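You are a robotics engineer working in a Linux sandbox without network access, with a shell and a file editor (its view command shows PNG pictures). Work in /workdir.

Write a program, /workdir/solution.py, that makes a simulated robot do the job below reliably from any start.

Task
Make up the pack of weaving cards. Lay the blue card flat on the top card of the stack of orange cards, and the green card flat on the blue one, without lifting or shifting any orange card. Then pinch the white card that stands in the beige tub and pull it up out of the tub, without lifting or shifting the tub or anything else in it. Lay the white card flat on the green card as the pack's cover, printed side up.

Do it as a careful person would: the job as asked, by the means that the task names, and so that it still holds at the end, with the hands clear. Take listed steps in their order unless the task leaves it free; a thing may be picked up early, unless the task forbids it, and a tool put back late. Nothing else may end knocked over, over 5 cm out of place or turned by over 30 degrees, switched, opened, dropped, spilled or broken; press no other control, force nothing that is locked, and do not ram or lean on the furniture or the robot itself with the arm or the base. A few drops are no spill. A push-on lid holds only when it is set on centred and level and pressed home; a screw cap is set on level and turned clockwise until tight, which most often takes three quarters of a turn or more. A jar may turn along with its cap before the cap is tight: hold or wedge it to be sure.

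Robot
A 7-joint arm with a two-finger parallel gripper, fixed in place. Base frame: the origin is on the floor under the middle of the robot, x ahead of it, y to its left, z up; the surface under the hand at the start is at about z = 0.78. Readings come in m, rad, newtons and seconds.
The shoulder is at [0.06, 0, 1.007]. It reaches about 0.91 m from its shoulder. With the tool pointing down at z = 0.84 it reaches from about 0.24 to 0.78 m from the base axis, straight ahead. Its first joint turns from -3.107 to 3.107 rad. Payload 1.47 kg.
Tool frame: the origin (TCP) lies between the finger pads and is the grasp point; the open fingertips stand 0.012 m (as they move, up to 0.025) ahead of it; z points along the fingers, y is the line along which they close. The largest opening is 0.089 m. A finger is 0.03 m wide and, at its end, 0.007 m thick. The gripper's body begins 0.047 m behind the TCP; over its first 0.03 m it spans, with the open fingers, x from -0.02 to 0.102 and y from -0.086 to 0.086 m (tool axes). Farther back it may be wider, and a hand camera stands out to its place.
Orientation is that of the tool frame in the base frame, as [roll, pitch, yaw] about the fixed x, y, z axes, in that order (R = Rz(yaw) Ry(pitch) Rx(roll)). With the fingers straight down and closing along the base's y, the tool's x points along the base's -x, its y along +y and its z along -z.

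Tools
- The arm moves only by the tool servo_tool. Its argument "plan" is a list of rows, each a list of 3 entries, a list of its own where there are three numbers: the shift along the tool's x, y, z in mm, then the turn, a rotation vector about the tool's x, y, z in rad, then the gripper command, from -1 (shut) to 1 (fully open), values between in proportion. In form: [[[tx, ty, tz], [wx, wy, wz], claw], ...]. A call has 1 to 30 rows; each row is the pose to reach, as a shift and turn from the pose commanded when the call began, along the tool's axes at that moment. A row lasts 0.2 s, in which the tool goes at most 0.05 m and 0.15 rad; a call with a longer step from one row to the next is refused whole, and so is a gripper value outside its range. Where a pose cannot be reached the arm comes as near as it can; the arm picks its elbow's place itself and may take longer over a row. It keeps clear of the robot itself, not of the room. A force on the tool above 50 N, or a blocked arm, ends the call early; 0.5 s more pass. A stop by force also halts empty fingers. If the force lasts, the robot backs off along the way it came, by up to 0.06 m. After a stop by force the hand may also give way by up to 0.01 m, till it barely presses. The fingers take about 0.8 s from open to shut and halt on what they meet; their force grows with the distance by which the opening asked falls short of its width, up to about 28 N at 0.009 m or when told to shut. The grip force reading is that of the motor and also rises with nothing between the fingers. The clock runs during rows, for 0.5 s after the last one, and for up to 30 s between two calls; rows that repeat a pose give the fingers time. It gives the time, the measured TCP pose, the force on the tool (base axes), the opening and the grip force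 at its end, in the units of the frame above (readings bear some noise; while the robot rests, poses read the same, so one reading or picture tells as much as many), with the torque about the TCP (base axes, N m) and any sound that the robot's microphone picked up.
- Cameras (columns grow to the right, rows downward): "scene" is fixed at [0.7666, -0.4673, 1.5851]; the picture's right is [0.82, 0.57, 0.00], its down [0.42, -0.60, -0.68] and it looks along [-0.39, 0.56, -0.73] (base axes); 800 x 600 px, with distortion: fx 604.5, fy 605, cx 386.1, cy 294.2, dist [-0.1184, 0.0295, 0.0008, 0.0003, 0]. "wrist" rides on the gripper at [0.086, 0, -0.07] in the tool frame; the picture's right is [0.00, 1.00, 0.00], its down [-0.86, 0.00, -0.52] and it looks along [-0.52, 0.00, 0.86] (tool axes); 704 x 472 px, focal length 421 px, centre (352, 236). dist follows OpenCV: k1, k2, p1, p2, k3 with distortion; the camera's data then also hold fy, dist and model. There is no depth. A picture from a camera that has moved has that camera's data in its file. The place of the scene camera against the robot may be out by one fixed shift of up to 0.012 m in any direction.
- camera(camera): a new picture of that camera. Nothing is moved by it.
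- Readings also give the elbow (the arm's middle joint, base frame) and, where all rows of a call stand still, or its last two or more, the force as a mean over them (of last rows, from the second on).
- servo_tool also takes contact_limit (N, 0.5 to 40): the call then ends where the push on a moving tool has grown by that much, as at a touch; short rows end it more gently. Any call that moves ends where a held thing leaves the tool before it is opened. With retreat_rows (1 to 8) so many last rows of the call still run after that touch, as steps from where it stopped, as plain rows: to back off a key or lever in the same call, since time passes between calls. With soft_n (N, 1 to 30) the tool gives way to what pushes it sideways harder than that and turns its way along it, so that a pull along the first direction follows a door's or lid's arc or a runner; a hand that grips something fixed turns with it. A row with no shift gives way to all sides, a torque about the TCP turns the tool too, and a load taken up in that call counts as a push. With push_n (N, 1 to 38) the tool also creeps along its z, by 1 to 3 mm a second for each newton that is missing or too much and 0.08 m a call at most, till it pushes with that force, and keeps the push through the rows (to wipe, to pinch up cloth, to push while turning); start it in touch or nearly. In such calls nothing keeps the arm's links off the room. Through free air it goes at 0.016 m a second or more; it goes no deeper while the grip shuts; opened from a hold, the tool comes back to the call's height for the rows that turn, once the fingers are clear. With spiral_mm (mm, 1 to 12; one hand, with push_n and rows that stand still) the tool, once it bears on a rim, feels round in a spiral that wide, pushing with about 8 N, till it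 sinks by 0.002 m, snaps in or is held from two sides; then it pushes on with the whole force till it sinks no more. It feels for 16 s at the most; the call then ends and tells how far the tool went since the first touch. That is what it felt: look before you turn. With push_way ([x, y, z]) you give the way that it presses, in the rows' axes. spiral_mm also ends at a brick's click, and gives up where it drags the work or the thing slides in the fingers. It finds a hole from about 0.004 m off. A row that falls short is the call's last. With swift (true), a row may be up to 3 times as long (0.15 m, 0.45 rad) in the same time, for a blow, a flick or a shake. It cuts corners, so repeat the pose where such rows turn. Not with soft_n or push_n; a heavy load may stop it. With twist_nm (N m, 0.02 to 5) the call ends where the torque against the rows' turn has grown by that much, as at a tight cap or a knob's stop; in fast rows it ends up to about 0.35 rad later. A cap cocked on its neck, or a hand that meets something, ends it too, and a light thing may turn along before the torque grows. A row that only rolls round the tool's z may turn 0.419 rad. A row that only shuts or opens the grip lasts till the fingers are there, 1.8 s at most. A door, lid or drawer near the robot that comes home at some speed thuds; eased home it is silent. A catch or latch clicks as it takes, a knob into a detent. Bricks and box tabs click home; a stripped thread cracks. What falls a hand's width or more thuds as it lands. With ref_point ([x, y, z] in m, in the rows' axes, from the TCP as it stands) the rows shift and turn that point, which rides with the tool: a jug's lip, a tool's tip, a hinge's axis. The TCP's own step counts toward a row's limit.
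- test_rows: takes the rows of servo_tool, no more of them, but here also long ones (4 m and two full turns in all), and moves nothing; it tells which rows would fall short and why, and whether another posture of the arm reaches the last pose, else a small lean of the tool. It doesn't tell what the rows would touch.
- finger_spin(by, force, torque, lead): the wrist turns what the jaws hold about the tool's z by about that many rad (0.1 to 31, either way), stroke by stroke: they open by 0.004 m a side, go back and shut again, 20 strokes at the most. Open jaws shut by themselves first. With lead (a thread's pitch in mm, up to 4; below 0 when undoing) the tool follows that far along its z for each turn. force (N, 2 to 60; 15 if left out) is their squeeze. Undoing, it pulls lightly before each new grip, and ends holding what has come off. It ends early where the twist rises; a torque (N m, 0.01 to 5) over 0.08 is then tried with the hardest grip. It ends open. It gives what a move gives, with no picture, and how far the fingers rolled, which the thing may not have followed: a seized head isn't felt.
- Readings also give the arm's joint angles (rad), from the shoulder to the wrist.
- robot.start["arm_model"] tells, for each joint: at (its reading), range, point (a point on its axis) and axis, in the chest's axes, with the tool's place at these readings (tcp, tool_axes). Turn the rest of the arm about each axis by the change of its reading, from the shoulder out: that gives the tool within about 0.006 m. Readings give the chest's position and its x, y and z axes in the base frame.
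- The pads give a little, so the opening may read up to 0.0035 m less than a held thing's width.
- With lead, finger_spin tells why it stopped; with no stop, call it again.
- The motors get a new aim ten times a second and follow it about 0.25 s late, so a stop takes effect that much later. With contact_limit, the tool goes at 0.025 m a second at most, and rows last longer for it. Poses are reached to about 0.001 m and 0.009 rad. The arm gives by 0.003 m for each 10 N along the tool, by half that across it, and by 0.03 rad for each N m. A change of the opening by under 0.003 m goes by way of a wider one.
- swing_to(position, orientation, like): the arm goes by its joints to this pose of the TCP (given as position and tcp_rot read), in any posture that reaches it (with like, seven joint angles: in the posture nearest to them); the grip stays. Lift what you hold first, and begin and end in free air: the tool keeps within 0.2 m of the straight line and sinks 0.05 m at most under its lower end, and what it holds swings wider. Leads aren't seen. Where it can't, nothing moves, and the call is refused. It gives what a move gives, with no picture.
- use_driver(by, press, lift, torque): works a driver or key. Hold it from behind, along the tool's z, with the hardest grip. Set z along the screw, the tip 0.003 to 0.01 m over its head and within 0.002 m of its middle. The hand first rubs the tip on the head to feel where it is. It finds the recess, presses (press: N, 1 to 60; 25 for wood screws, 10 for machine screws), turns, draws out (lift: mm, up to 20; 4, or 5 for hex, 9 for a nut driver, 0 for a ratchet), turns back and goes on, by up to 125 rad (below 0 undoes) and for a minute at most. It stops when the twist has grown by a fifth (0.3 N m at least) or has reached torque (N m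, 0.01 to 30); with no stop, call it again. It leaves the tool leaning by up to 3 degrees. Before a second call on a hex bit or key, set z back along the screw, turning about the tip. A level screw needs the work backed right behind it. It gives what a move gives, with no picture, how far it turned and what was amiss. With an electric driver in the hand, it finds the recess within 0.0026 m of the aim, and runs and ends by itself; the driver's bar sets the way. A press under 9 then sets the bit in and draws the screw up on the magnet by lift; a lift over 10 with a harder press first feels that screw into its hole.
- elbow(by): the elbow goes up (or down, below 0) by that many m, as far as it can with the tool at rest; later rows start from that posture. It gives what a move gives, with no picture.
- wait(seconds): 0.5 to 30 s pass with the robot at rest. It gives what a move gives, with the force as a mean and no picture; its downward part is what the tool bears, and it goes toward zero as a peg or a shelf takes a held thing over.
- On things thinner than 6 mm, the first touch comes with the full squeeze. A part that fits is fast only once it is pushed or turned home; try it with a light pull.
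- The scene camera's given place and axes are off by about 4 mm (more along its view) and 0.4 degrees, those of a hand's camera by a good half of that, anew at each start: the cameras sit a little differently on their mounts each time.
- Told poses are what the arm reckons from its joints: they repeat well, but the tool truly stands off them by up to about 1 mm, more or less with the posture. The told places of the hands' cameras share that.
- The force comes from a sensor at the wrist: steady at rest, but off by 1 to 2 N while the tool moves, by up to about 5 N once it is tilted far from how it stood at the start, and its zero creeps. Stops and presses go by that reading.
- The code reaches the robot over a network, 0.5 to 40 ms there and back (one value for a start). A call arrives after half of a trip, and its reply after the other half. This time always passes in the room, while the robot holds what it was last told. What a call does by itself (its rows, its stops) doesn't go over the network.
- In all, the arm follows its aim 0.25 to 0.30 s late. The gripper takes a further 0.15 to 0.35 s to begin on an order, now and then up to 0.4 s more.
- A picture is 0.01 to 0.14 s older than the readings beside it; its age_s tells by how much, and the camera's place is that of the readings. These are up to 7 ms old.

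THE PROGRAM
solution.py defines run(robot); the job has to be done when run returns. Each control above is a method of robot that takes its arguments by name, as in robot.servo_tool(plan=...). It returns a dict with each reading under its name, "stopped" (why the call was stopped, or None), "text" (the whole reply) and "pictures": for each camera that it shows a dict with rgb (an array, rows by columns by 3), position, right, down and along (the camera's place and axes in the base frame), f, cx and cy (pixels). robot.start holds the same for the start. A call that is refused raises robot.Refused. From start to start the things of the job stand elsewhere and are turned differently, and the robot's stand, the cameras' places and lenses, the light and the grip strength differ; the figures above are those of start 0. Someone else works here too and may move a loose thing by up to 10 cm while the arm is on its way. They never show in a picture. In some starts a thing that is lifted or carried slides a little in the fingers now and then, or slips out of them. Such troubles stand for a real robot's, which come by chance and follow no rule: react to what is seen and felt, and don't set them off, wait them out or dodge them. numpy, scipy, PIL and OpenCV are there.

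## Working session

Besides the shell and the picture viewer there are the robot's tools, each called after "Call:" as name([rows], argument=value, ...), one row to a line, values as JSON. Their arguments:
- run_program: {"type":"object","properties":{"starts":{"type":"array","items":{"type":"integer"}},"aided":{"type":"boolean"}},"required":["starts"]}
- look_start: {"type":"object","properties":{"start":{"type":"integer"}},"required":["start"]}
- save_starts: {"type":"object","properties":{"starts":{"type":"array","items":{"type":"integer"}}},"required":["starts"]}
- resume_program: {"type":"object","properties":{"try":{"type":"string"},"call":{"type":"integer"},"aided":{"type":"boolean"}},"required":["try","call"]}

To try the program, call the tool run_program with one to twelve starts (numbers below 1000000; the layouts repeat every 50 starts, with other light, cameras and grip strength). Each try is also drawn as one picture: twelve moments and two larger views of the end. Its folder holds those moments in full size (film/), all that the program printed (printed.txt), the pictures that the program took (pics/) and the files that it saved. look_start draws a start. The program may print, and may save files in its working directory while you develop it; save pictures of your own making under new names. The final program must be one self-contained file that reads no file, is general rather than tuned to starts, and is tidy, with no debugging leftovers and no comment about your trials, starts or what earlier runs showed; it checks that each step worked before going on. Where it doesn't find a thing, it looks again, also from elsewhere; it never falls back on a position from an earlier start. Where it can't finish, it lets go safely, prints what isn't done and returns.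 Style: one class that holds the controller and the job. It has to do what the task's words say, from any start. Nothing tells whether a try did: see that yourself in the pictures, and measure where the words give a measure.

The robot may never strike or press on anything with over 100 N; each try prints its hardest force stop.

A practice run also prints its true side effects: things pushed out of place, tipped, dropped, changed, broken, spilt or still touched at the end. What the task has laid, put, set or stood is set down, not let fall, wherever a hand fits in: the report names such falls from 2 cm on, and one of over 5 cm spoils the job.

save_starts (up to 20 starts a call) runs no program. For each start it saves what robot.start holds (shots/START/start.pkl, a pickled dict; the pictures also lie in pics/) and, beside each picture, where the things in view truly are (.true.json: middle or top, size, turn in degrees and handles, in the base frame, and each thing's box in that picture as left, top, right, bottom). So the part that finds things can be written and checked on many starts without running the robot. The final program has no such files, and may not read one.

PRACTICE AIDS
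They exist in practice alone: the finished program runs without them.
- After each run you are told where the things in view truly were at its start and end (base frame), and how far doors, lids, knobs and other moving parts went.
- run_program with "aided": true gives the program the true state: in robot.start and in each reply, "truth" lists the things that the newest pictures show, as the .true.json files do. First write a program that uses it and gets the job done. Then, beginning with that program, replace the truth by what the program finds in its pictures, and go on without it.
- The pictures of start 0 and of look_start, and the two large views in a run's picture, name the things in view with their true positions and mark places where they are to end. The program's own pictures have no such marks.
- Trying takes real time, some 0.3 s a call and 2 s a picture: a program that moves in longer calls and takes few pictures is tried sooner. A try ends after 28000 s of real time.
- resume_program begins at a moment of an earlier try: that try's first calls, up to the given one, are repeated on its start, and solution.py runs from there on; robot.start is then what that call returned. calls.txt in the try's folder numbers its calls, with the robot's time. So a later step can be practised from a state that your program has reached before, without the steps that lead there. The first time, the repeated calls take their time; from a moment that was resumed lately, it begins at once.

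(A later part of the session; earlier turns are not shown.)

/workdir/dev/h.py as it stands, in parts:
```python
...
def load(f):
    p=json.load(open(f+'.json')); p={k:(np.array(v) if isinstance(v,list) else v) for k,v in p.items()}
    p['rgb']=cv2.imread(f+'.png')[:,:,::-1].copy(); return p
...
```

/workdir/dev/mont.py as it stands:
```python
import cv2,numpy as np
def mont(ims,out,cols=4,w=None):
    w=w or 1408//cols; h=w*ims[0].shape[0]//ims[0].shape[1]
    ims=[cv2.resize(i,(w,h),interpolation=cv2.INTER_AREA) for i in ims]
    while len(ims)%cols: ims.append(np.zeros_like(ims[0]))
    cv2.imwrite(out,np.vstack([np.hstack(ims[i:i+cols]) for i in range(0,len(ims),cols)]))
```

View /tmp/f.png

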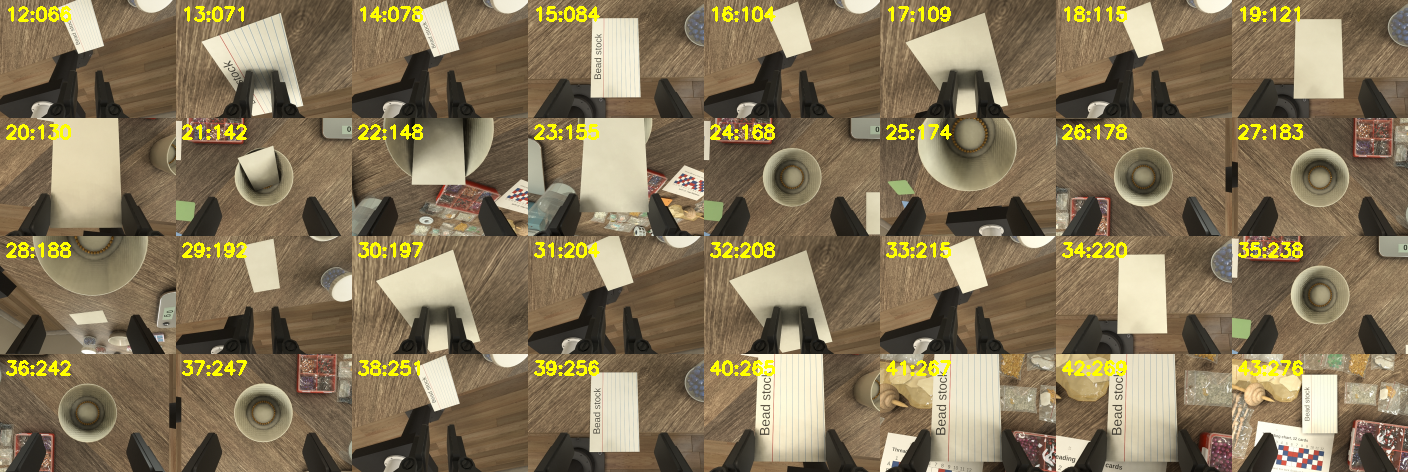

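Call:
run_program(starts=[333])

```text
start 333: the program ran to its end; ended at 171 s after 134 calls; force stops 0; side effects: none; picture: runs/086_start333/film.png
truly, at the start (base frame, m): blue card blank middle [0.367, 0.365, 0.78], turned -49.0 degrees; weaving card middle [0.749, 0.271, 0.789], turned -83.0 degrees; green card blank middle [0.378, 0.182, 0.78], turned 106.0 degrees; pasteboard stock card middle [0.44, -0.11, 0.845], turned -44.0 degrees; waste tub middle [0.459, -0.128, 0.828], turned -134.0 degrees; threading chart middle [0.633, 0.32, 0.78], its own corners [[0.577, 0.41, 0.78], [0.571, 0.234, 0.78], [0.689, 0.23, 0.78], [0.695, 0.406, 0.78]], 100% lying open
truly, at the end (base frame, m): pasteboard stock card middle [0.749, 0.27, 0.792], turned 7.0 degrees; threading chart middle [0.633, 0.32, 0.78], its own corners [[0.577, 0.41, 0.78], [0.571, 0.234, 0.78], [0.689, 0.23, 0.78], [0.695, 0.406, 0.78]], 100% lying open; bead box lid middle [0.671, 0.123, 0.805], turned to -0.0 degrees (shut 0.0, open 170.0); clear seed bead bag middle [0.782, 0.182, 0.783], turned -90.0 degrees; red bead box middle [0.671, 0.12, 0.792], turned -91.0 degrees; drop spindle middle [0.77, 0.479, 0.796], turned -13.0 degrees; old shell piece bag middle [0.786, 0.373, 0.786], turned -90.0 degrees; green bead bag middle [0.855, 0.279, 0.786], turned -90.0 degrees; amber bead bag middle [0.858, 0.226, 0.786], turned -90.0 degrees; gold bugle bead bag middle [0.78, 0.116, 0.783], turned -90.0 degrees; lace bobbin bag middle [0.679, 0.467, 0.789], turned -90.0 degrees; shell disc bag middle [0.871, 0.144, 0.784], turned -90.0 degrees; bag of spare bags middle [0.859, 0.409, 0.782], turned -90.0 degrees; dark seed bead bag middle [0.89, 0.374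, 0.783], turned -90.0 degrees; old card packet middle [0.794, 0.466, 0.782], turned -90.0 degrees; black bead bag middle [0.78, 0.065, 0.786], turned -90.0 degrees
truly, parts that move: bead scale tare button slides from 0 (shut) to 2 (open) mm: -0 at the start, -0 to -0 on the way, -0 at the end; bead box lid turns from 0 (shut) to 170 (open) degrees: -0 at the start, -0 to -0 on the way, -0 at the end
The pack is made up: blue, green and the white cover.
```

Call:
run_program(starts=[283,301,304,308,313,316,320,324,329,332,336,339])

```text
start 283: the program ran to its end; ended at 189 s after 142 calls; force stops 0; side effects: none; picture: runs/087_start283/film.png
truly, at the start (base frame, m): blue card blank middle [0.367, 0.365, 0.78], turned -49.0 degrees; weaving card middle [0.749, 0.271, 0.789], turned -83.0 degrees; green card blank middle [0.378, 0.182, 0.78], turned 106.0 degrees; pasteboard stock card middle [0.44, -0.11, 0.845], turned -44.0 degrees; waste tub middle [0.459, -0.128, 0.828], turned -134.0 degrees
truly, at the end (base frame, m): pasteboard stock card middle [0.748, 0.272, 0.792], turned 7.0 degrees; waste tub middle [0.459, -0.128, 0.828], turned -134.0 degrees; weaving card middle [0.753, 0.269, 0.781], turned -77.0 degrees; threading chart middle [0.633, 0.32, 0.78], its own corners [[0.577, 0.41, 0.78], [0.571, 0.234, 0.78], [0.689, 0.23, 0.78], [0.695, 0.406, 0.78]], 100% lying open; bead box lid middle [0.671, 0.123, 0.805], turned to -0.0 degrees (shut 0.0, open 170.0); clear seed bead bag middle [0.782, 0.182, 0.783], turned -90.0 degrees; red bead box middle [0.671, 0.12, 0.792], turned -91.0 degrees; drop spindle middle [0.77, 0.479, 0.796], turned -13.0 degrees; old shell piece bag middle [0.786, 0.373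, 0.786], turned -90.0 degrees; green bead bag middle [0.855, 0.279, 0.786], turned -90.0 degrees; amber bead bag middle [0.858, 0.226, 0.786], turned -90.0 degrees; gold bugle bead bag middle [0.78, 0.116, 0.783], turned -90.0 degrees; lace bobbin bag middle [0.679, 0.467, 0.789], turned -90.0 degrees; shell disc bag middle [0.871, 0.144, 0.784], turned -90.0 degrees; bag of spare bags middle [0.859, 0.409, 0.782], turned -90.0 degrees; dark seed bead bag middle [0.89, 0.374, 0.783], turned -90.0 degrees
truly, parts that move: bead box lid turns from 0 (shut) to 170 (open) degrees: -0 at the start, -0 to -0 on the way, -0 at the end
The pack is made up: blue, green and the white cover.

start 301: the program ran to its end; ended at 259 s after 178 calls; force stops 0; side effects: none; picture: runs/087_start301/film.png
truly, at the start (base frame, m): blue card blank middle [0.392, 0.12, 0.78], turned -155.0 degrees; weaving card middle [0.749, 0.271, 0.789], turned -83.0 degrees; green card blank middle [0.299, 0.2, 0.78], turned -175.0 degrees; pasteboard stock card middle [0.476, 0.259, 0.845], turned -167.0 degrees; waste tub middle [0.45, 0.253, 0.828], turned 103.0 degrees
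truly, at the end (base frame, m): pasteboard stock card middle [0.749, 0.271, 0.792], turned 7.0 degrees; waste tub middle [0.45, 0.253, 0.828], turned 103.0 degrees; weaving card middle [0.753, 0.269, 0.781], turned -77.0 degrees; threading chart middle [0.633, 0.32, 0.78], its own corners [[0.577, 0.41, 0.78], [0.571, 0.234, 0.78], [0.689, 0.23, 0.78], [0.695, 0.406, 0.78]], 100% lying open; bead box lid middle [0.671, 0.123, 0.805], turned to -0.0 degrees (shut 0.0, open 170.0); clear seed bead bag middle [0.782, 0.182, 0.783], turned -90.0 degrees; red bead box middle [0.671, 0.12, 0.792], turned -91.0 degrees; drop spindle middle [0.77, 0.479, 0.796], turned -13.0 degrees; old shell piece bag middle [0.786, 0.373, 0.786], turned -90.0 degrees; green bead bag middle [0.855, 0.279, 0.786], turned -90.0 degrees; amber bead bag middle [0.858, 0.226, 0.786], turned -90.0 degrees; gold bugle bead bag middle [0.78, 0.116, 0.783], turned -90.0 degrees; lace bobbin bag middle [0.679, 0.467, 0.789], turned -90.0 degrees; shell disc bag middle [0.871, 0.144, 0.784], turned -90.0 degrees; bag of spare bags middle [0.859, 0.409, 0.782], turned -90.0 degrees; dark seed bead bag middle [0.89, 0.374, 0.783], turned -90.0 degrees
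truly, parts that move: bead box lid turns from 0 (shut) to 170 (open) degrees: -0 at the start, -0 to -0 on the way, -0 at the end
The pack is made up: blue, green and the white cover.

start 304: the program ran to its end; ended at 187 s after 142 calls; force stops 0; side effects: none; picture: runs/087_start304/film.png
truly, at the start (base frame, m): blue card blank middle [0.532, 0.298, 0.78], turned -158.0 degrees; weaving card middle [0.799, 0.271, 0.789], turned -83.0 degrees; green card blank middle [0.38, 0.298, 0.78], turned 88.0 degrees; pasteboard stock card middle [0.588, 0.101, 0.845], turned -144.0 degrees; waste tub middle [0.566, 0.085, 0.828], turned 126.0 degrees; bead box lid middle [0.721, 0.123, 0.805], turned to -0.0 degrees (shut 0.0, open 170.0); red bead box middle [0.721, 0.12, 0.792], turned -91.0 degrees
truly, at the end (base frame, m): pasteboard stock card middle [0.799, 0.27, 0.792], turned 6.0 degrees; waste tub middle [0.566, 0.085, 0.828], turned 126.0 degrees; weaving card middle [0.803, 0.269, 0.78], turned -73.0 degrees; threading chart middle [0.683, 0.32, 0.78], its own corners [[0.627, 0.41, 0.78], [0.621, 0.234, 0.78], [0.739, 0.23, 0.78], [0.745, 0.406, 0.78]], 100% lying open; bead box lid middle [0.721, 0.123, 0.805], turned to -0.0 degrees (shut 0.0, open 170.0); clear seed bead bag middle [0.832, 0.182, 0.783], turned -90.0 degrees; drop spindle middle [0.82, 0.479, 0.796], turned -13.0 degrees; red bead box middle [0.721, 0.12, 0.792], turned -91.0 degrees; old shell piece bag middle [0.836, 0.373, 0.786], turned -90.0 degrees; green bead bag middle [0.905, 0.279, 0.786], turned -90.0 degrees; amber bead bag middle [0.908, 0.226, 0.786], turned -90.0 degrees; gold bugle bead bag middle [0.83, 0.116, 0.783], turned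 -90.0 degrees; lace bobbin bag middle [0.729, 0.467, 0.789], turned -90.0 degrees; shell disc bag middle [0.921, 0.144, 0.784], turned -90.0 degrees; bag of spare bags middle [0.909, 0.409, 0.782], turned -90.0 degrees; dark seed bead bag middle [0.94, 0.374, 0.783], turned -90.0 degrees
truly, parts that move: bead box lid turns from 0 (shut) to 170 (open) degrees: -0 at the start, -0 to -0 on the way, -0 at the end
The pack is made up: blue, green and the white cover.

start 308: the program ran to its end; ended at 234 s after 159 calls; force stops 0; side effects: none; picture: runs/087_start308/film.png
truly, at the start (base frame, m): blue card blank middle [0.402, 0.369, 0.78], turned -162.0 degrees; weaving card middle [0.749, 0.221, 0.789], turned -83.0 degrees; green card blank middle [0.306, -0.036, 0.78], turned 120.0 degrees; pasteboard stock card middle [0.471, 0.11, 0.845], turned 142.0 degrees; waste tub middle [0.45, 0.126, 0.828], turned 52.0 degrees; brass bead bangle middle [0.45, 0.126, 0.787], turned 52.0 degrees; bead box lid middle [0.671, 0.073, 0.805], turned to -0.0 degrees (shut 0.0, open 170.0); red bead box middle [0.671, 0.07, 0.792], turned -91.0 degrees; threading chart middle [0.633, 0.27, 0.78], its own corners [[0.577, 0.36, 0.78], [0.571, 0.184, 0.78], [0.689, 0.18, 0.78], [0.695, 0.356, 0.78]], 100% lying open; black bead bag middle [0.78, 0.015, 0.786], turned -90.0 degrees; gold bugle bead bag middle [0.78, 0.066, 0.783], turned -90.0 degrees; clear seed bead bag middle [0.782, 0.132, 0.783], turned -90.0 degrees; weaving card middle [0.749, 0.221, 0.789], turned -83.0 degrees
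truly, at the end (base frame, m): pasteboard stock card middle [0.748, 0.222, 0.792], turned 7.0 degrees; waste tub middle [0.45, 0.126, 0.828], turned 52.0 degrees; threading chart middle [0.633, 0.27, 0.78], its own corners [[0.577, 0.36, 0.78], [0.571, 0.184, 0.78], [0.689, 0.18, 0.78], [0.695, 0.356, 0.78]], 100% lying open; bead box lid middle [0.671, 0.073, 0.805], turned to -0.0 degrees (shut 0.0, open 170.0); clear seed bead bag middle [0.782, 0.132, 0.783], turned -90.0 degrees; red bead box middle [0.671, 0.07, 0.792], turned -91.0 degrees; drop spindle middle [0.77, 0.429, 0.796], turned -13.0 degrees; old shell piece bag middle [0.786, 0.323, 0.786], turned -90.0 degrees; green bead bag middle [0.855, 0.229, 0.786], turned -90.0 degrees; amber bead bag middle [0.858, 0.176, 0.786], turned -90.0 degrees; gold bugle bead bag middle [0.78, 0.066, 0.783], turned -90.0 degrees; lace bobbin bag middle [0.679, 0.417, 0.789], turned -90.0 degrees; shell disc bag middle [0.871, 0.094, 0.784], turned -90.0 degrees; bag of spare bags middle [0.859, 0.359, 0.782], turned -90.0 degrees; dark seed bead bag middle [0.89, 0.324, 0.783], turned -90.0 degrees; old card packet middle [0.794, 0.416, 0.782], turned -90.0 degrees
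truly, parts that move: bead box lid turns from 0 (shut) to 170 (open) degrees: -0 at the start, -0 to -0 on the way, -0 at the end; bead scale tare button slides from 0 (shut) to 2 (open) mm: -0 at the start, -0 to -0 on the way, -0 at the end
The pack is made up: blue, green and the white cover.

start 313: the program ran to its end; ended at 227 s after 158 calls; force stops 0; side effects: none; picture: runs/087_start313/film.png
truly, at the start (base frame, m): blue card blank middle [0.449, 0.342, 0.78], turned -136.0 degrees; weaving card middle [0.699, 0.221, 0.789], turned -83.0 degrees; green card blank middle [0.245, 0.031, 0.78], turned 95.0 degrees; pasteboard stock card middle [0.431, -0.144, 0.845], turned -147.0 degrees; waste tub middle [0.409, -0.159, 0.828], turned 123.0 degrees; bead box lid middle [0.621, 0.073, 0.805], turned to -0.0 degrees (shut 0.0, open 170.0); threading chart middle [0.583, 0.27, 0.78], its own corners [[0.527, 0.36, 0.78], [0.521, 0.184, 0.78], [0.639, 0.18, 0.78], [0.645, 0.356, 0.78]], 100% lying open; red bead box middle [0.621, 0.07, 0.792], turned -91.0 degrees; weaving card middle [0.699, 0.221, 0.789], turned -83.0 degrees; weaving card middle [0.699, 0.222, 0.788], turned -83.0 degrees; weaving card middle [0.7, 0.221, 0.787], turned -84.0 degrees; weaving card middle [0.7, 0.221, 0.786], turned -83.0 degrees; weaving card middle [0.7, 0.22, 0.785], turned -84.0 degrees; weaving card middle [0.701, 0.22, 0.784], turned -83.0 degrees; weaving card middle [0.702, 0.22, 0.783], turned -80.0 degrees; weaving card middle [0.703, 0.219, 0.781], turned -77.0 degrees
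truly, at the end (base frame, m): pasteboard stock card middle [0.699, 0.221, 0.792], turned 7.0 degrees; waste tub middle [0.409, -0.159, 0.828], turned 123.0 degrees; threading chart middle [0.583, 0.27, 0.78], its own corners [[0.527, 0.36, 0.78], [0.521, 0.184, 0.78], [0.639, 0.18, 0.78], [0.645, 0.356, 0.78]], 100% lying open; bead box lid middle [0.621, 0.073, 0.805], turned to -0.0 degrees (shut 0.0, open 170.0); clear seed bead bag middle [0.732, 0.132, 0.783], turned -90.0 degrees; red bead box middle [0.621, 0.07, 0.792], turned -91.0 degrees; drop spindle middle [0.72, 0.429, 0.796], turned -13.0 degrees; old shell piece bag middle [0.736, 0.323, 0.786], turned -90.0 degrees; green bead bag middle [0.805, 0.229, 0.786], turned -90.0 degrees; amber bead bag middle [0.808, 0.176, 0.786], turned -90.0 degrees; gold bugle bead bag middle [0.73, 0.066, 0.783], turned -90.0 degrees; lace bobbin bag middle [0.629, 0.417, 0.789], turned -90.0 degrees; shell disc bag middle [0.821, 0.094, 0.784], turned -90.0 degrees; bag of spare bags middle [0.809, 0.359, 0.782], turned -90.0 degrees; dark seed bead bag middle [0.84, 0.324, 0.783], turned -90.0 degrees; old card packet middle [0.744, 0.416, 0.782], turned -90.0 degrees
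truly, parts that move: bead box lid turns from 0 (shut) to 170 (open) degrees: -0 at the start, -0 to -0 on the way, -0 at the end; bead scale tare button slides from 0 (shut) to 2 (open) mm: -0 at the start, -0 to -0 on the way, -0 at the end
The pack is made up: blue, green and the white cover.

start 316: the program ran to its end; ended at 187 s after 134 calls; force stops 0; side effects: none; picture: runs/087_start316/film.png
truly, at the start (base frame, m): blue card blank middle [0.401, 0.52, 0.78], turned -11.0 degrees; weaving card middle [0.749, 0.271, 0.789], turned -83.0 degrees; green card blank middle [0.501, 0.411, 0.78], turned 29.0 degrees; pasteboard stock card middle [0.355, 0.12, 0.845], turned -74.0 degrees; waste tub middle [0.363, 0.095, 0.828], turned -164.0 degrees; brass bead bangle middle [0.363, 0.095, 0.787], turned -164.0 degrees
truly, at the end (base frame, m): pasteboard stock card middle [0.748, 0.272, 0.792], turned 7.0 degrees; waste tub middle [0.363, 0.095, 0.828], turned -164.0 degrees; threading chart middle [0.633, 0.32, 0.78], its own corners [[0.577, 0.41, 0.78], [0.571, 0.234, 0.78], [0.689, 0.23, 0.78], [0.695, 0.406, 0.78]], 100% lying open; bead box lid middle [0.671, 0.123, 0.805], turned to -0.0 degrees (shut 0.0, open 170.0); clear seed bead bag middle [0.782, 0.182, 0.783], turned -90.0 degrees; drop spindle middle [0.77, 0.479, 0.796], turned -13.0 degrees; old shell piece bag middle [0.786, 0.373, 0.786], turned -90.0 degrees; red bead box middle [0.671, 0.12, 0.792], turned -91.0 degrees; green bead bag middle [0.855, 0.279, 0.786], turned -90.0 degrees; amber bead bag middle [0.858, 0.226, 0.786], turned -90.0 degrees; gold bugle bead bag middle [0.78, 0.116, 0.783], turned -90.0 degrees; lace bobbin bag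 middle [0.679, 0.467, 0.789], turned -90.0 degrees; shell disc bag middle [0.871, 0.144, 0.784], turned -90.0 degrees; bag of spare bags middle [0.859, 0.409, 0.782], turned -90.0 degrees; dark seed bead bag middle [0.89, 0.374, 0.783], turned -90.0 degrees; old card packet middle [0.794, 0.466, 0.782], turned -90.0 degrees
truly, parts that move: bead scale tare button slides from 0 (shut) to 2 (open) mm: -0 at the start, -0 to -0 on the way, -0 at the end; bead box lid turns from 0 (shut) to 170 (open) degrees: -0 at the start, -0 to -0 on the way, -0 at the end
The pack is made up: blue, green and the white cover.

start 320: the program ran to its end; ended at 213 s after 150 calls; force stops 0; side effects: none; picture: runs/087_start320/film.png
truly, at the start (base frame, m): blue card blank middle [0.351, 0.455, 0.78], turned -128.0 degrees; weaving card middle [0.799, 0.221, 0.789], turned -83.0 degrees; green card blank middle [0.392, 0.012, 0.78], turned -17.0 degrees; pasteboard stock card middle [0.526, 0.013, 0.845], turned -33.0 degrees; waste tub middle [0.548, -0.002, 0.828], turned -123.0 degrees; brass bead bangle middle [0.548, -0.002, 0.787], turned -123.0 degrees; bead box lid middle [0.721, 0.073, 0.805], turned to -0.0 degrees (shut 0.0, open 170.0)
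truly, at the end (base frame, m): pasteboard stock card middle [0.799, 0.221, 0.792], turned 6.0 degrees; waste tub middle [0.548, -0.002, 0.828], turned -124.0 degrees; threading chart middle [0.683, 0.27, 0.78], its own corners [[0.627, 0.36, 0.78], [0.621, 0.185, 0.78], [0.739, 0.18, 0.78], [0.745, 0.356, 0.78]], 100% lying open; bead box lid middle [0.721, 0.073, 0.805], turned to -0.0 degrees (shut 0.0, open 170.0); clear seed bead bag middle [0.832, 0.132, 0.783], turned -90.0 degrees; drop spindle middle [0.82, 0.429, 0.796], turned -13.0 degrees; red bead box middle [0.721, 0.07, 0.792], turned -91.0 degrees; old shell piece bag middle [0.836, 0.323, 0.786], turned -90.0 degrees; green bead bag middle [0.905, 0.229, 0.786], turned -90.0 degrees; amber bead bag middle [0.907, 0.176, 0.786], turned -90.0 degrees; gold bugle bead bag middle [0.83, 0.066, 0.783], turned -90.0 degrees; lace bobbin bag middle [0.729, 0.417, 0.789], turned -90.0 degrees; shell disc bag middle [0.921, 0.094, 0.784], turned -90.0 degrees; bag of spare bags middle [0.909, 0.359, 0.782], turned -90.0 degrees; dark seed bead bag middle [0.94, 0.324, 0.783], turned -90.0 degrees; old card packet middle [0.844, 0.416, 0.782], turned -90.0 degrees
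truly, parts that move: bead box lid turns from 0 (shut) to 170 (open) degrees: -0 at the start, -0 to -0 on the way, -0 at the end
The pack is made up: blue, green and the white cover.

start 324: the program ran to its end; ended at 217 s after 157 calls; force stops 0; side effects: none; picture: runs/087_start324/film.png
truly, at the start (base frame, m): blue card blank middle [0.277, 0.249, 0.78], turned -53.0 degrees; weaving card middle [0.699, 0.221, 0.789], turned -83.0 degrees; green card blank middle [0.33, 0.149, 0.78], turned -26.0 degrees; pasteboard stock card middle [0.348, -0.192, 0.845], turned -95.0 degrees; waste tub middle [0.346, -0.219, 0.828], turned 175.0 degrees; threading chart middle [0.583, 0.27, 0.78], its own corners [[0.527, 0.36, 0.78], [0.521, 0.185, 0.78], [0.639, 0.18, 0.78], [0.645, 0.356, 0.78]], 100% lying open; lace bobbin bag middle [0.629, 0.417, 0.789], turned -90.0 degrees
truly, at the end (base frame, m): pasteboard stock card middle [0.698, 0.221, 0.792], turned 7.0 degrees; waste tub middle [0.346, -0.219, 0.828], turned 175.0 degrees; threading chart middle [0.583, 0.27, 0.78], its own corners [[0.527, 0.36, 0.78], [0.521, 0.185, 0.78], [0.639, 0.18, 0.78], [0.645, 0.356, 0.78]], 100% lying open; bead box lid middle [0.621, 0.073, 0.805], turned to -0.0 degrees (shut 0.0, open 170.0); clear seed bead bag middle [0.732, 0.132, 0.783], turned -90.0 degrees; red bead box middle [0.621, 0.07, 0.792], turned -91.0 degrees; drop spindle middle [0.72, 0.429, 0.796], turned -13.0 degrees; old shell piece bag middle [0.736, 0.323, 0.786], turned -90.0 degrees; green bead bag middle [0.805, 0.229, 0.786], turned -90.0 degrees; amber bead bag middle [0.807, 0.176, 0.786], turned -90.0 degrees; gold bugle bead bag middle [0.73, 0.066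, 0.783], turned -90.0 degrees; lace bobbin bag middle [0.629, 0.417, 0.789], turned -90.0 degrees; shell disc bag middle [0.821, 0.094, 0.784], turned -90.0 degrees; bag of spare bags middle [0.809, 0.359, 0.782], turned -90.0 degrees; dark seed bead bag middle [0.84, 0.324, 0.783], turned -90.0 degrees; old card packet middle [0.744, 0.416, 0.782], turned -90.0 degrees
truly, parts that move: bead scale tare button slides from 0 (shut) to 2 (open) mm: -0 at the start, -0 to -0 on the way, -0 at the end; bead box lid turns from 0 (shut) to 170 (open) degrees: -0 at the start, -0 to -0 on the way, -0 at the end
The pack is made up: blue, green and the white cover.

start 329: the program ran to its end; ended at 205 s after 149 calls; force stops 0; side effects: none; picture: runs/087_start329/film.png
truly, at the start (base frame, m): blue card blank middle [0.517, 0.26, 0.78], turned 29.0 degrees; weaving card middle [0.749, 0.321, 0.789], turned -83.0 degrees; green card blank middle [0.372, 0.205, 0.78], turned 170.0 degrees; pasteboard stock card middle [0.455, -0.062, 0.845], turned -74.0 degrees; waste tub middle [0.462, -0.088, 0.828], turned -165.0 degrees; threading chart middle [0.633, 0.37, 0.78], its own corners [[0.577, 0.46, 0.78], [0.571, 0.284, 0.78], [0.689, 0.28, 0.78], [0.695, 0.456, 0.78]], 100% lying open
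truly, at the end (base frame, m): pasteboard stock card middle [0.75, 0.321, 0.792], turned 7.0 degrees; waste tub middle [0.462, -0.088, 0.828], turned -164.0 degrees; weaving card middle [0.752, 0.32, 0.783], turned -80.0 degrees; weaving card middle [0.753, 0.319, 0.781], turned -77.0 degrees; threading chart middle [0.633, 0.37, 0.78], its own corners [[0.577, 0.46, 0.78], [0.571, 0.284, 0.78], [0.689, 0.28, 0.78], [0.695, 0.456, 0.78]], 100% lying open; bead box lid middle [0.671, 0.173, 0.805], turned to -0.0 degrees (shut 0.0, open 170.0); clear seed bead bag middle [0.782, 0.232, 0.783], turned -90.0 degrees; drop spindle middle [0.77, 0.529, 0.796], turned -13.0 degrees; red bead box middle [0.671, 0.17, 0.792], turned -91.0 degrees; old shell piece bag middle [0.786, 0.423, 0.786], turned -90.0 degrees; green bead bag middle [0.855, 0.329, 0.786], turned -90.0 degrees; amber bead bag middle [0.858, 0.276, 0.786], turned -90.0 degrees; gold bugle bead bag middle [0.78, 0.166, 0.783], turned -90.0 degrees; lace bobbin bag middle [0.679, 0.517, 0.789], turned -90.0 degrees; shell disc bag middle [0.871, 0.194, 0.784], turned -90.0 degrees; bag of spare bags middle [0.859, 0.459, 0.782], turned -90.0 degrees
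truly, parts that move: bead box lid turns from 0 (shut) to 170 (open) degrees: -0 at the start, -0 to -0 on the way, -0 at the end
The pack is made up: blue, green and the white cover.

start 332: the program ran to its end; ended at 182 s after 134 calls; force stops 0; side effects: none; picture: runs/087_start332/film.png
truly, at the start (base frame, m): blue card blank middle [0.36, 0.485, 0.78], turned -135.0 degrees; weaving card middle [0.749, 0.271, 0.789], turned -83.0 degrees; green card blank middle [0.431, 0.36, 0.78], turned -58.0 degrees; pasteboard stock card middle [0.449, 0.11, 0.845], turned -165.0 degrees; waste tub middle [0.423, 0.103, 0.828], turned 105.0 degrees; brass bead bangle middle [0.423, 0.103, 0.787], turned 105.0 degrees; bead box lid middle [0.671, 0.123, 0.805], turned to -0.0 degrees (shut 0.0, open 170.0); red bead box middle [0.671, 0.12, 0.792], turned -91.0 degrees
truly, at the end (base frame, m): pasteboard stock card middle [0.748, 0.27, 0.792], turned 7.0 degrees; waste tub middle [0.423, 0.103, 0.828], turned 105.0 degrees; weaving card middle [0.752, 0.27, 0.783], turned -80.0 degrees; weaving card middle [0.752, 0.269, 0.782], turned -81.0 degrees; weaving card middle [0.753, 0.269, 0.781], turned -77.0 degrees; weaving card middle [0.753, 0.269, 0.78], turned -73.0 degrees; threading chart middle [0.633, 0.32, 0.78], its own corners [[0.577, 0.41, 0.78], [0.571, 0.234, 0.78], [0.689, 0.23, 0.78], [0.695, 0.406, 0.78]], 100% lying open; bead box lid middle [0.671, 0.123, 0.805], turned to -0.0 degrees (shut 0.0, open 170.0); clear seed bead bag middle [0.782, 0.182, 0.783], turned -90.0 degrees; drop spindle middle [0.77, 0.479, 0.796], turned -13.0 degrees; old shell piece bag middle [0.786, 0.373, 0.786], turned -90.0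 degrees; red bead box middle [0.671, 0.12, 0.792], turned -91.0 degrees; green bead bag middle [0.855, 0.279, 0.786], turned -90.0 degrees; amber bead bag middle [0.858, 0.226, 0.786], turned -90.0 degrees; gold bugle bead bag middle [0.78, 0.116, 0.783], turned -90.0 degrees; lace bobbin bag middle [0.679, 0.467, 0.789], turned -90.0 degrees
truly, parts that move: bead box lid turns from 0 (shut) to 170 (open) degrees: -0 at the start, -0 to -0 on the way, -0 at the end
The pack is made up: blue, green and the white cover.

start 336: the program ran to its end; ended at 195 s after 142 calls; force stops 0; side effects: none; picture: runs/087_start336/film.png
truly, at the start (base frame, m): blue card blank middle [0.449, 0.45, 0.78], turned 130.0 degrees; weaving card middle [0.699, 0.271, 0.789], turned -83.0 degrees; green card blank middle [0.32, 0.39, 0.78], turned -180.0 degrees; pasteboard stock card middle [0.441, 0.146, 0.845], turned 166.0 degrees; waste tub middle [0.415, 0.152, 0.828], turned 76.0 degrees; brass bead bangle middle [0.415, 0.152, 0.787], turned 76.0 degrees; bead box lid middle [0.621, 0.123, 0.805], turned to -0.0 degrees (shut 0.0, open 170.0); red bead box middle [0.621, 0.12, 0.792], turned -91.0 degrees; threading chart middle [0.583, 0.32, 0.78], its own corners [[0.527, 0.41, 0.78], [0.521, 0.234, 0.78], [0.639, 0.23, 0.78], [0.645, 0.406, 0.78]], 100% lying open; black bead bag middle [0.73, 0.065, 0.786], turned -90.0 degrees; gold bugle bead bag middle [0.73, 0.116, 0.783], turned -90.0 degrees
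truly, at the end (base frame, m): pasteboard stock card middle [0.698, 0.271, 0.792], turned 7.0 degrees; waste tub middle [0.415, 0.152, 0.828], turned 76.0 degrees; threading chart middle [0.583, 0.32, 0.78], its own corners [[0.527, 0.41, 0.78], [0.521, 0.234, 0.78], [0.639, 0.23, 0.78], [0.645, 0.406, 0.78]], 100% lying open; bead box lid middle [0.621, 0.123, 0.805], turned to -0.0 degrees (shut 0.0, open 170.0); clear seed bead bag middle [0.732, 0.182, 0.783], turned -90.0 degrees; red bead box middle [0.621, 0.12, 0.792], turned -91.0 degrees; drop spindle middle [0.72, 0.479, 0.796], turned -13.0 degrees; old shell piece bag middle [0.736, 0.373, 0.786], turned -90.0 degrees; green bead bag middle [0.805, 0.279, 0.786], turned -90.0 degrees; amber bead bag middle [0.808, 0.226, 0.786], turned -90.0 degrees; gold bugle bead bag middle [0.73, 0.116, 0.783], turned -90.0 degrees; lace bobbin bag middle [0.629, 0.467, 0.789], turned -90.0 degrees; shell disc bag middle [0.821, 0.144, 0.784], turned -90.0 degrees; bag of spare bags middle [0.809, 0.409, 0.782], turned -90.0 degrees; dark seed bead bag middle [0.84, 0.374, 0.783], turned -90.0 degrees; old card packet middle [0.744, 0.466, 0.782], turned -90.0 degrees
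truly, parts that move: bead box lid turns from 0 (shut) to 170 (open) degrees: -0 at the start, -0 to -0 on the way, -0 at the end; bead scale tare button slides from 0 (shut) to 2 (open) mm: -0 at the start, -0 to -0 on the way, -0 at the end
The pack is made up: blue, green and the white cover.

start 339: the program ran to its end; ended at 228 s after 161 calls; force stops 0; side effects: none; picture: runs/087_start339/film.png
truly, at the start (base frame, m): blue card blank middle [0.352, 0.437, 0.78], turned -150.0 degrees; weaving card middle [0.699, 0.271, 0.789], turned -83.0 degrees; green card blank middle [0.263, 0.038, 0.78], turned -148.0 degrees; pasteboard stock card middle [0.365, 0.098, 0.845], turned -12.0 degrees; waste tub middle [0.391, 0.092, 0.828], turned -102.0 degrees; threading chart middle [0.583, 0.32, 0.78], its own corners [[0.527, 0.41, 0.78], [0.521, 0.235, 0.78], [0.639, 0.23, 0.78], [0.645, 0.406, 0.78]], 100% lying open; brass bead bangle middle [0.391, 0.092, 0.787], turned -102.0 degrees; lace bobbin bag middle [0.629, 0.467, 0.789], turned -90.0 degrees; bead box lid middle [0.621, 0.123, 0.805], turned to -0.0 degrees (shut 0.0, open 170.0); drop spindle middle [0.72, 0.479, 0.796], turned -13.0 degrees; weaving card middle [0.699, 0.271, 0.789], turned -83.0 degrees; weaving card middle [0.699, 0.272, 0.788], turned -83.0 degrees; weaving card middle [0.699, 0.271, 0.787], turned -84.0 degrees; weaving card middle [0.7, 0.271, 0.786], turned -83.0 degrees; weaving card middle [0.7, 0.271, 0.785], turned -84.0 degrees; weaving card middle [0.701, 0.27, 0.784], turned -82.0 degrees
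truly, at the end (base frame, m): pasteboard stock card middle [0.698, 0.272, 0.792], turned 7.0 degrees; waste tub middle [0.391, 0.092, 0.828], turned -102.0 degrees; weaving card middle [0.702, 0.27, 0.783], turned -80.0 degrees; weaving card middle [0.703, 0.269, 0.781], turned -77.0 degrees; threading chart middle [0.583, 0.32, 0.78], its own corners [[0.527, 0.41, 0.78], [0.521, 0.235, 0.78], [0.639, 0.23, 0.78], [0.645, 0.406, 0.78]], 100% lying open; bead box lid middle [0.621, 0.123, 0.805], turned to -0.0 degrees (shut 0.0, open 170.0); clear seed bead bag middle [0.732, 0.182, 0.783], turned -90.0 degrees; red bead box middle [0.621, 0.12, 0.792], turned -91.0 degrees; drop spindle middle [0.72, 0.479, 0.796], turned -13.0 degrees; old shell piece bag middle [0.736, 0.373, 0.786], turned -90.0 degrees; green bead bag middle [0.805, 0.279, 0.786], turned -90.0 degrees; amber bead bag middle [0.807, 0.226, 0.786], turned -90.0 degrees; gold bugle bead bag middle [0.73, 0.116, 0.783], turned -90.0 degrees; lace bobbin bag middle [0.629, 0.467, 0.789], turned -90.0 degrees; shell disc bag middle [0.821, 0.144, 0.784], turned -90.0 degrees; bag of spare bags middle [0.809, 0.409, 0.782], turned -90.0 degrees
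truly, parts that move: bead box lid turns from 0 (shut) to 170 (open) degrees: -0 at the start, -0 to -0 on the way, -0 at the end; bead scale tare button slides from 0 (shut) to 2 (open) mm: -0 at the start, -0 to -0 on the way, -0 at the end
The pack is made up: blue, green and the white cover.
```

```bash
cd /workdir; cmp solution.py dev/clean_086.py && cmp solution.py runs/087_start339/solution.py && echo "final file = tested file"; grep -n "open(\|pickle\|trace\|truth\|start [0-9]" solution.py; python3 - <<'E'
import sys,glob,cv2,json,numpy as np; sys.path.insert(0,'/workdir/dev')
from mont import mont
ims=[]
for run in ['runs/086_start333']+sorted(glob.glob('runs/087_*')):
    fs=sorted(glob.glob(run+'/pics/*wrist.png'))
    J=[json.load(open(f[:-4]+'.json')) for f in fs]
    last=np.array(J[-1]['position'])
    near=[i for i,j in enumerate(J) if np.linalg.norm(np.array(j['position'])[:2]-last[:2])<0.03 and abs(j['position'][2]-last[2]+0.06)<0.01]
    ref=J[near[0]]
    sel=[fs[i] for i in near if np.dot(J[i]['along'],ref['along'])>0.9995 and np.linalg.norm(np.subtract(J[i]['position'],ref['position']))<0.006]
    for f in sel[-2:]+[fs[-1]]:
        im=cv2.imread(f)[50:340,190:510].copy(); cv2.putText(im,run.split('start')[1],(5,28),0,1,(0,0,255),2); ims.append(im)
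mont(ims,'/tmp/laid.png',12)
E
```

```text
final file = tested file
```

View /tmp/laid.png

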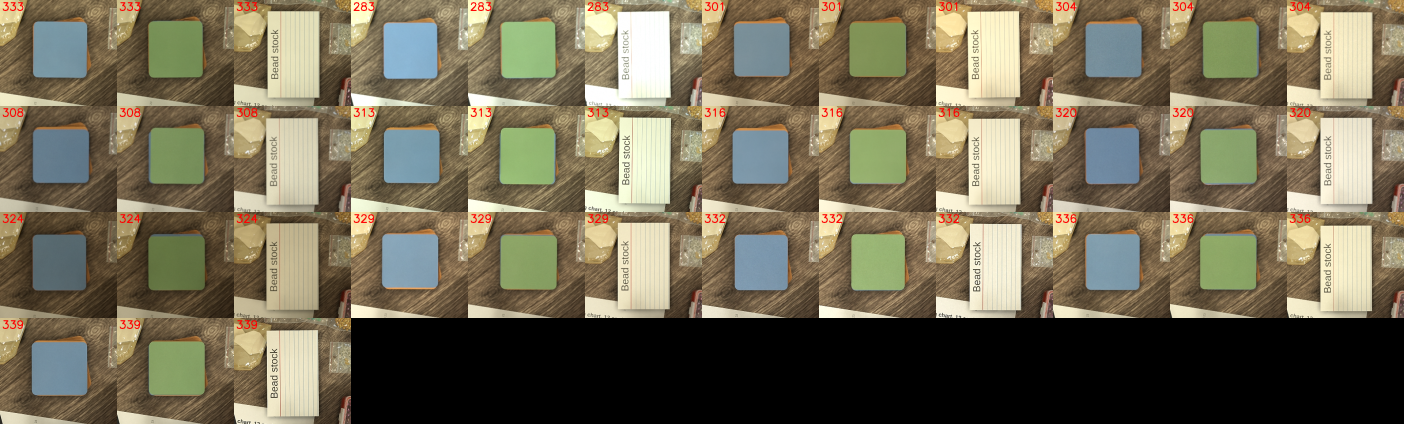

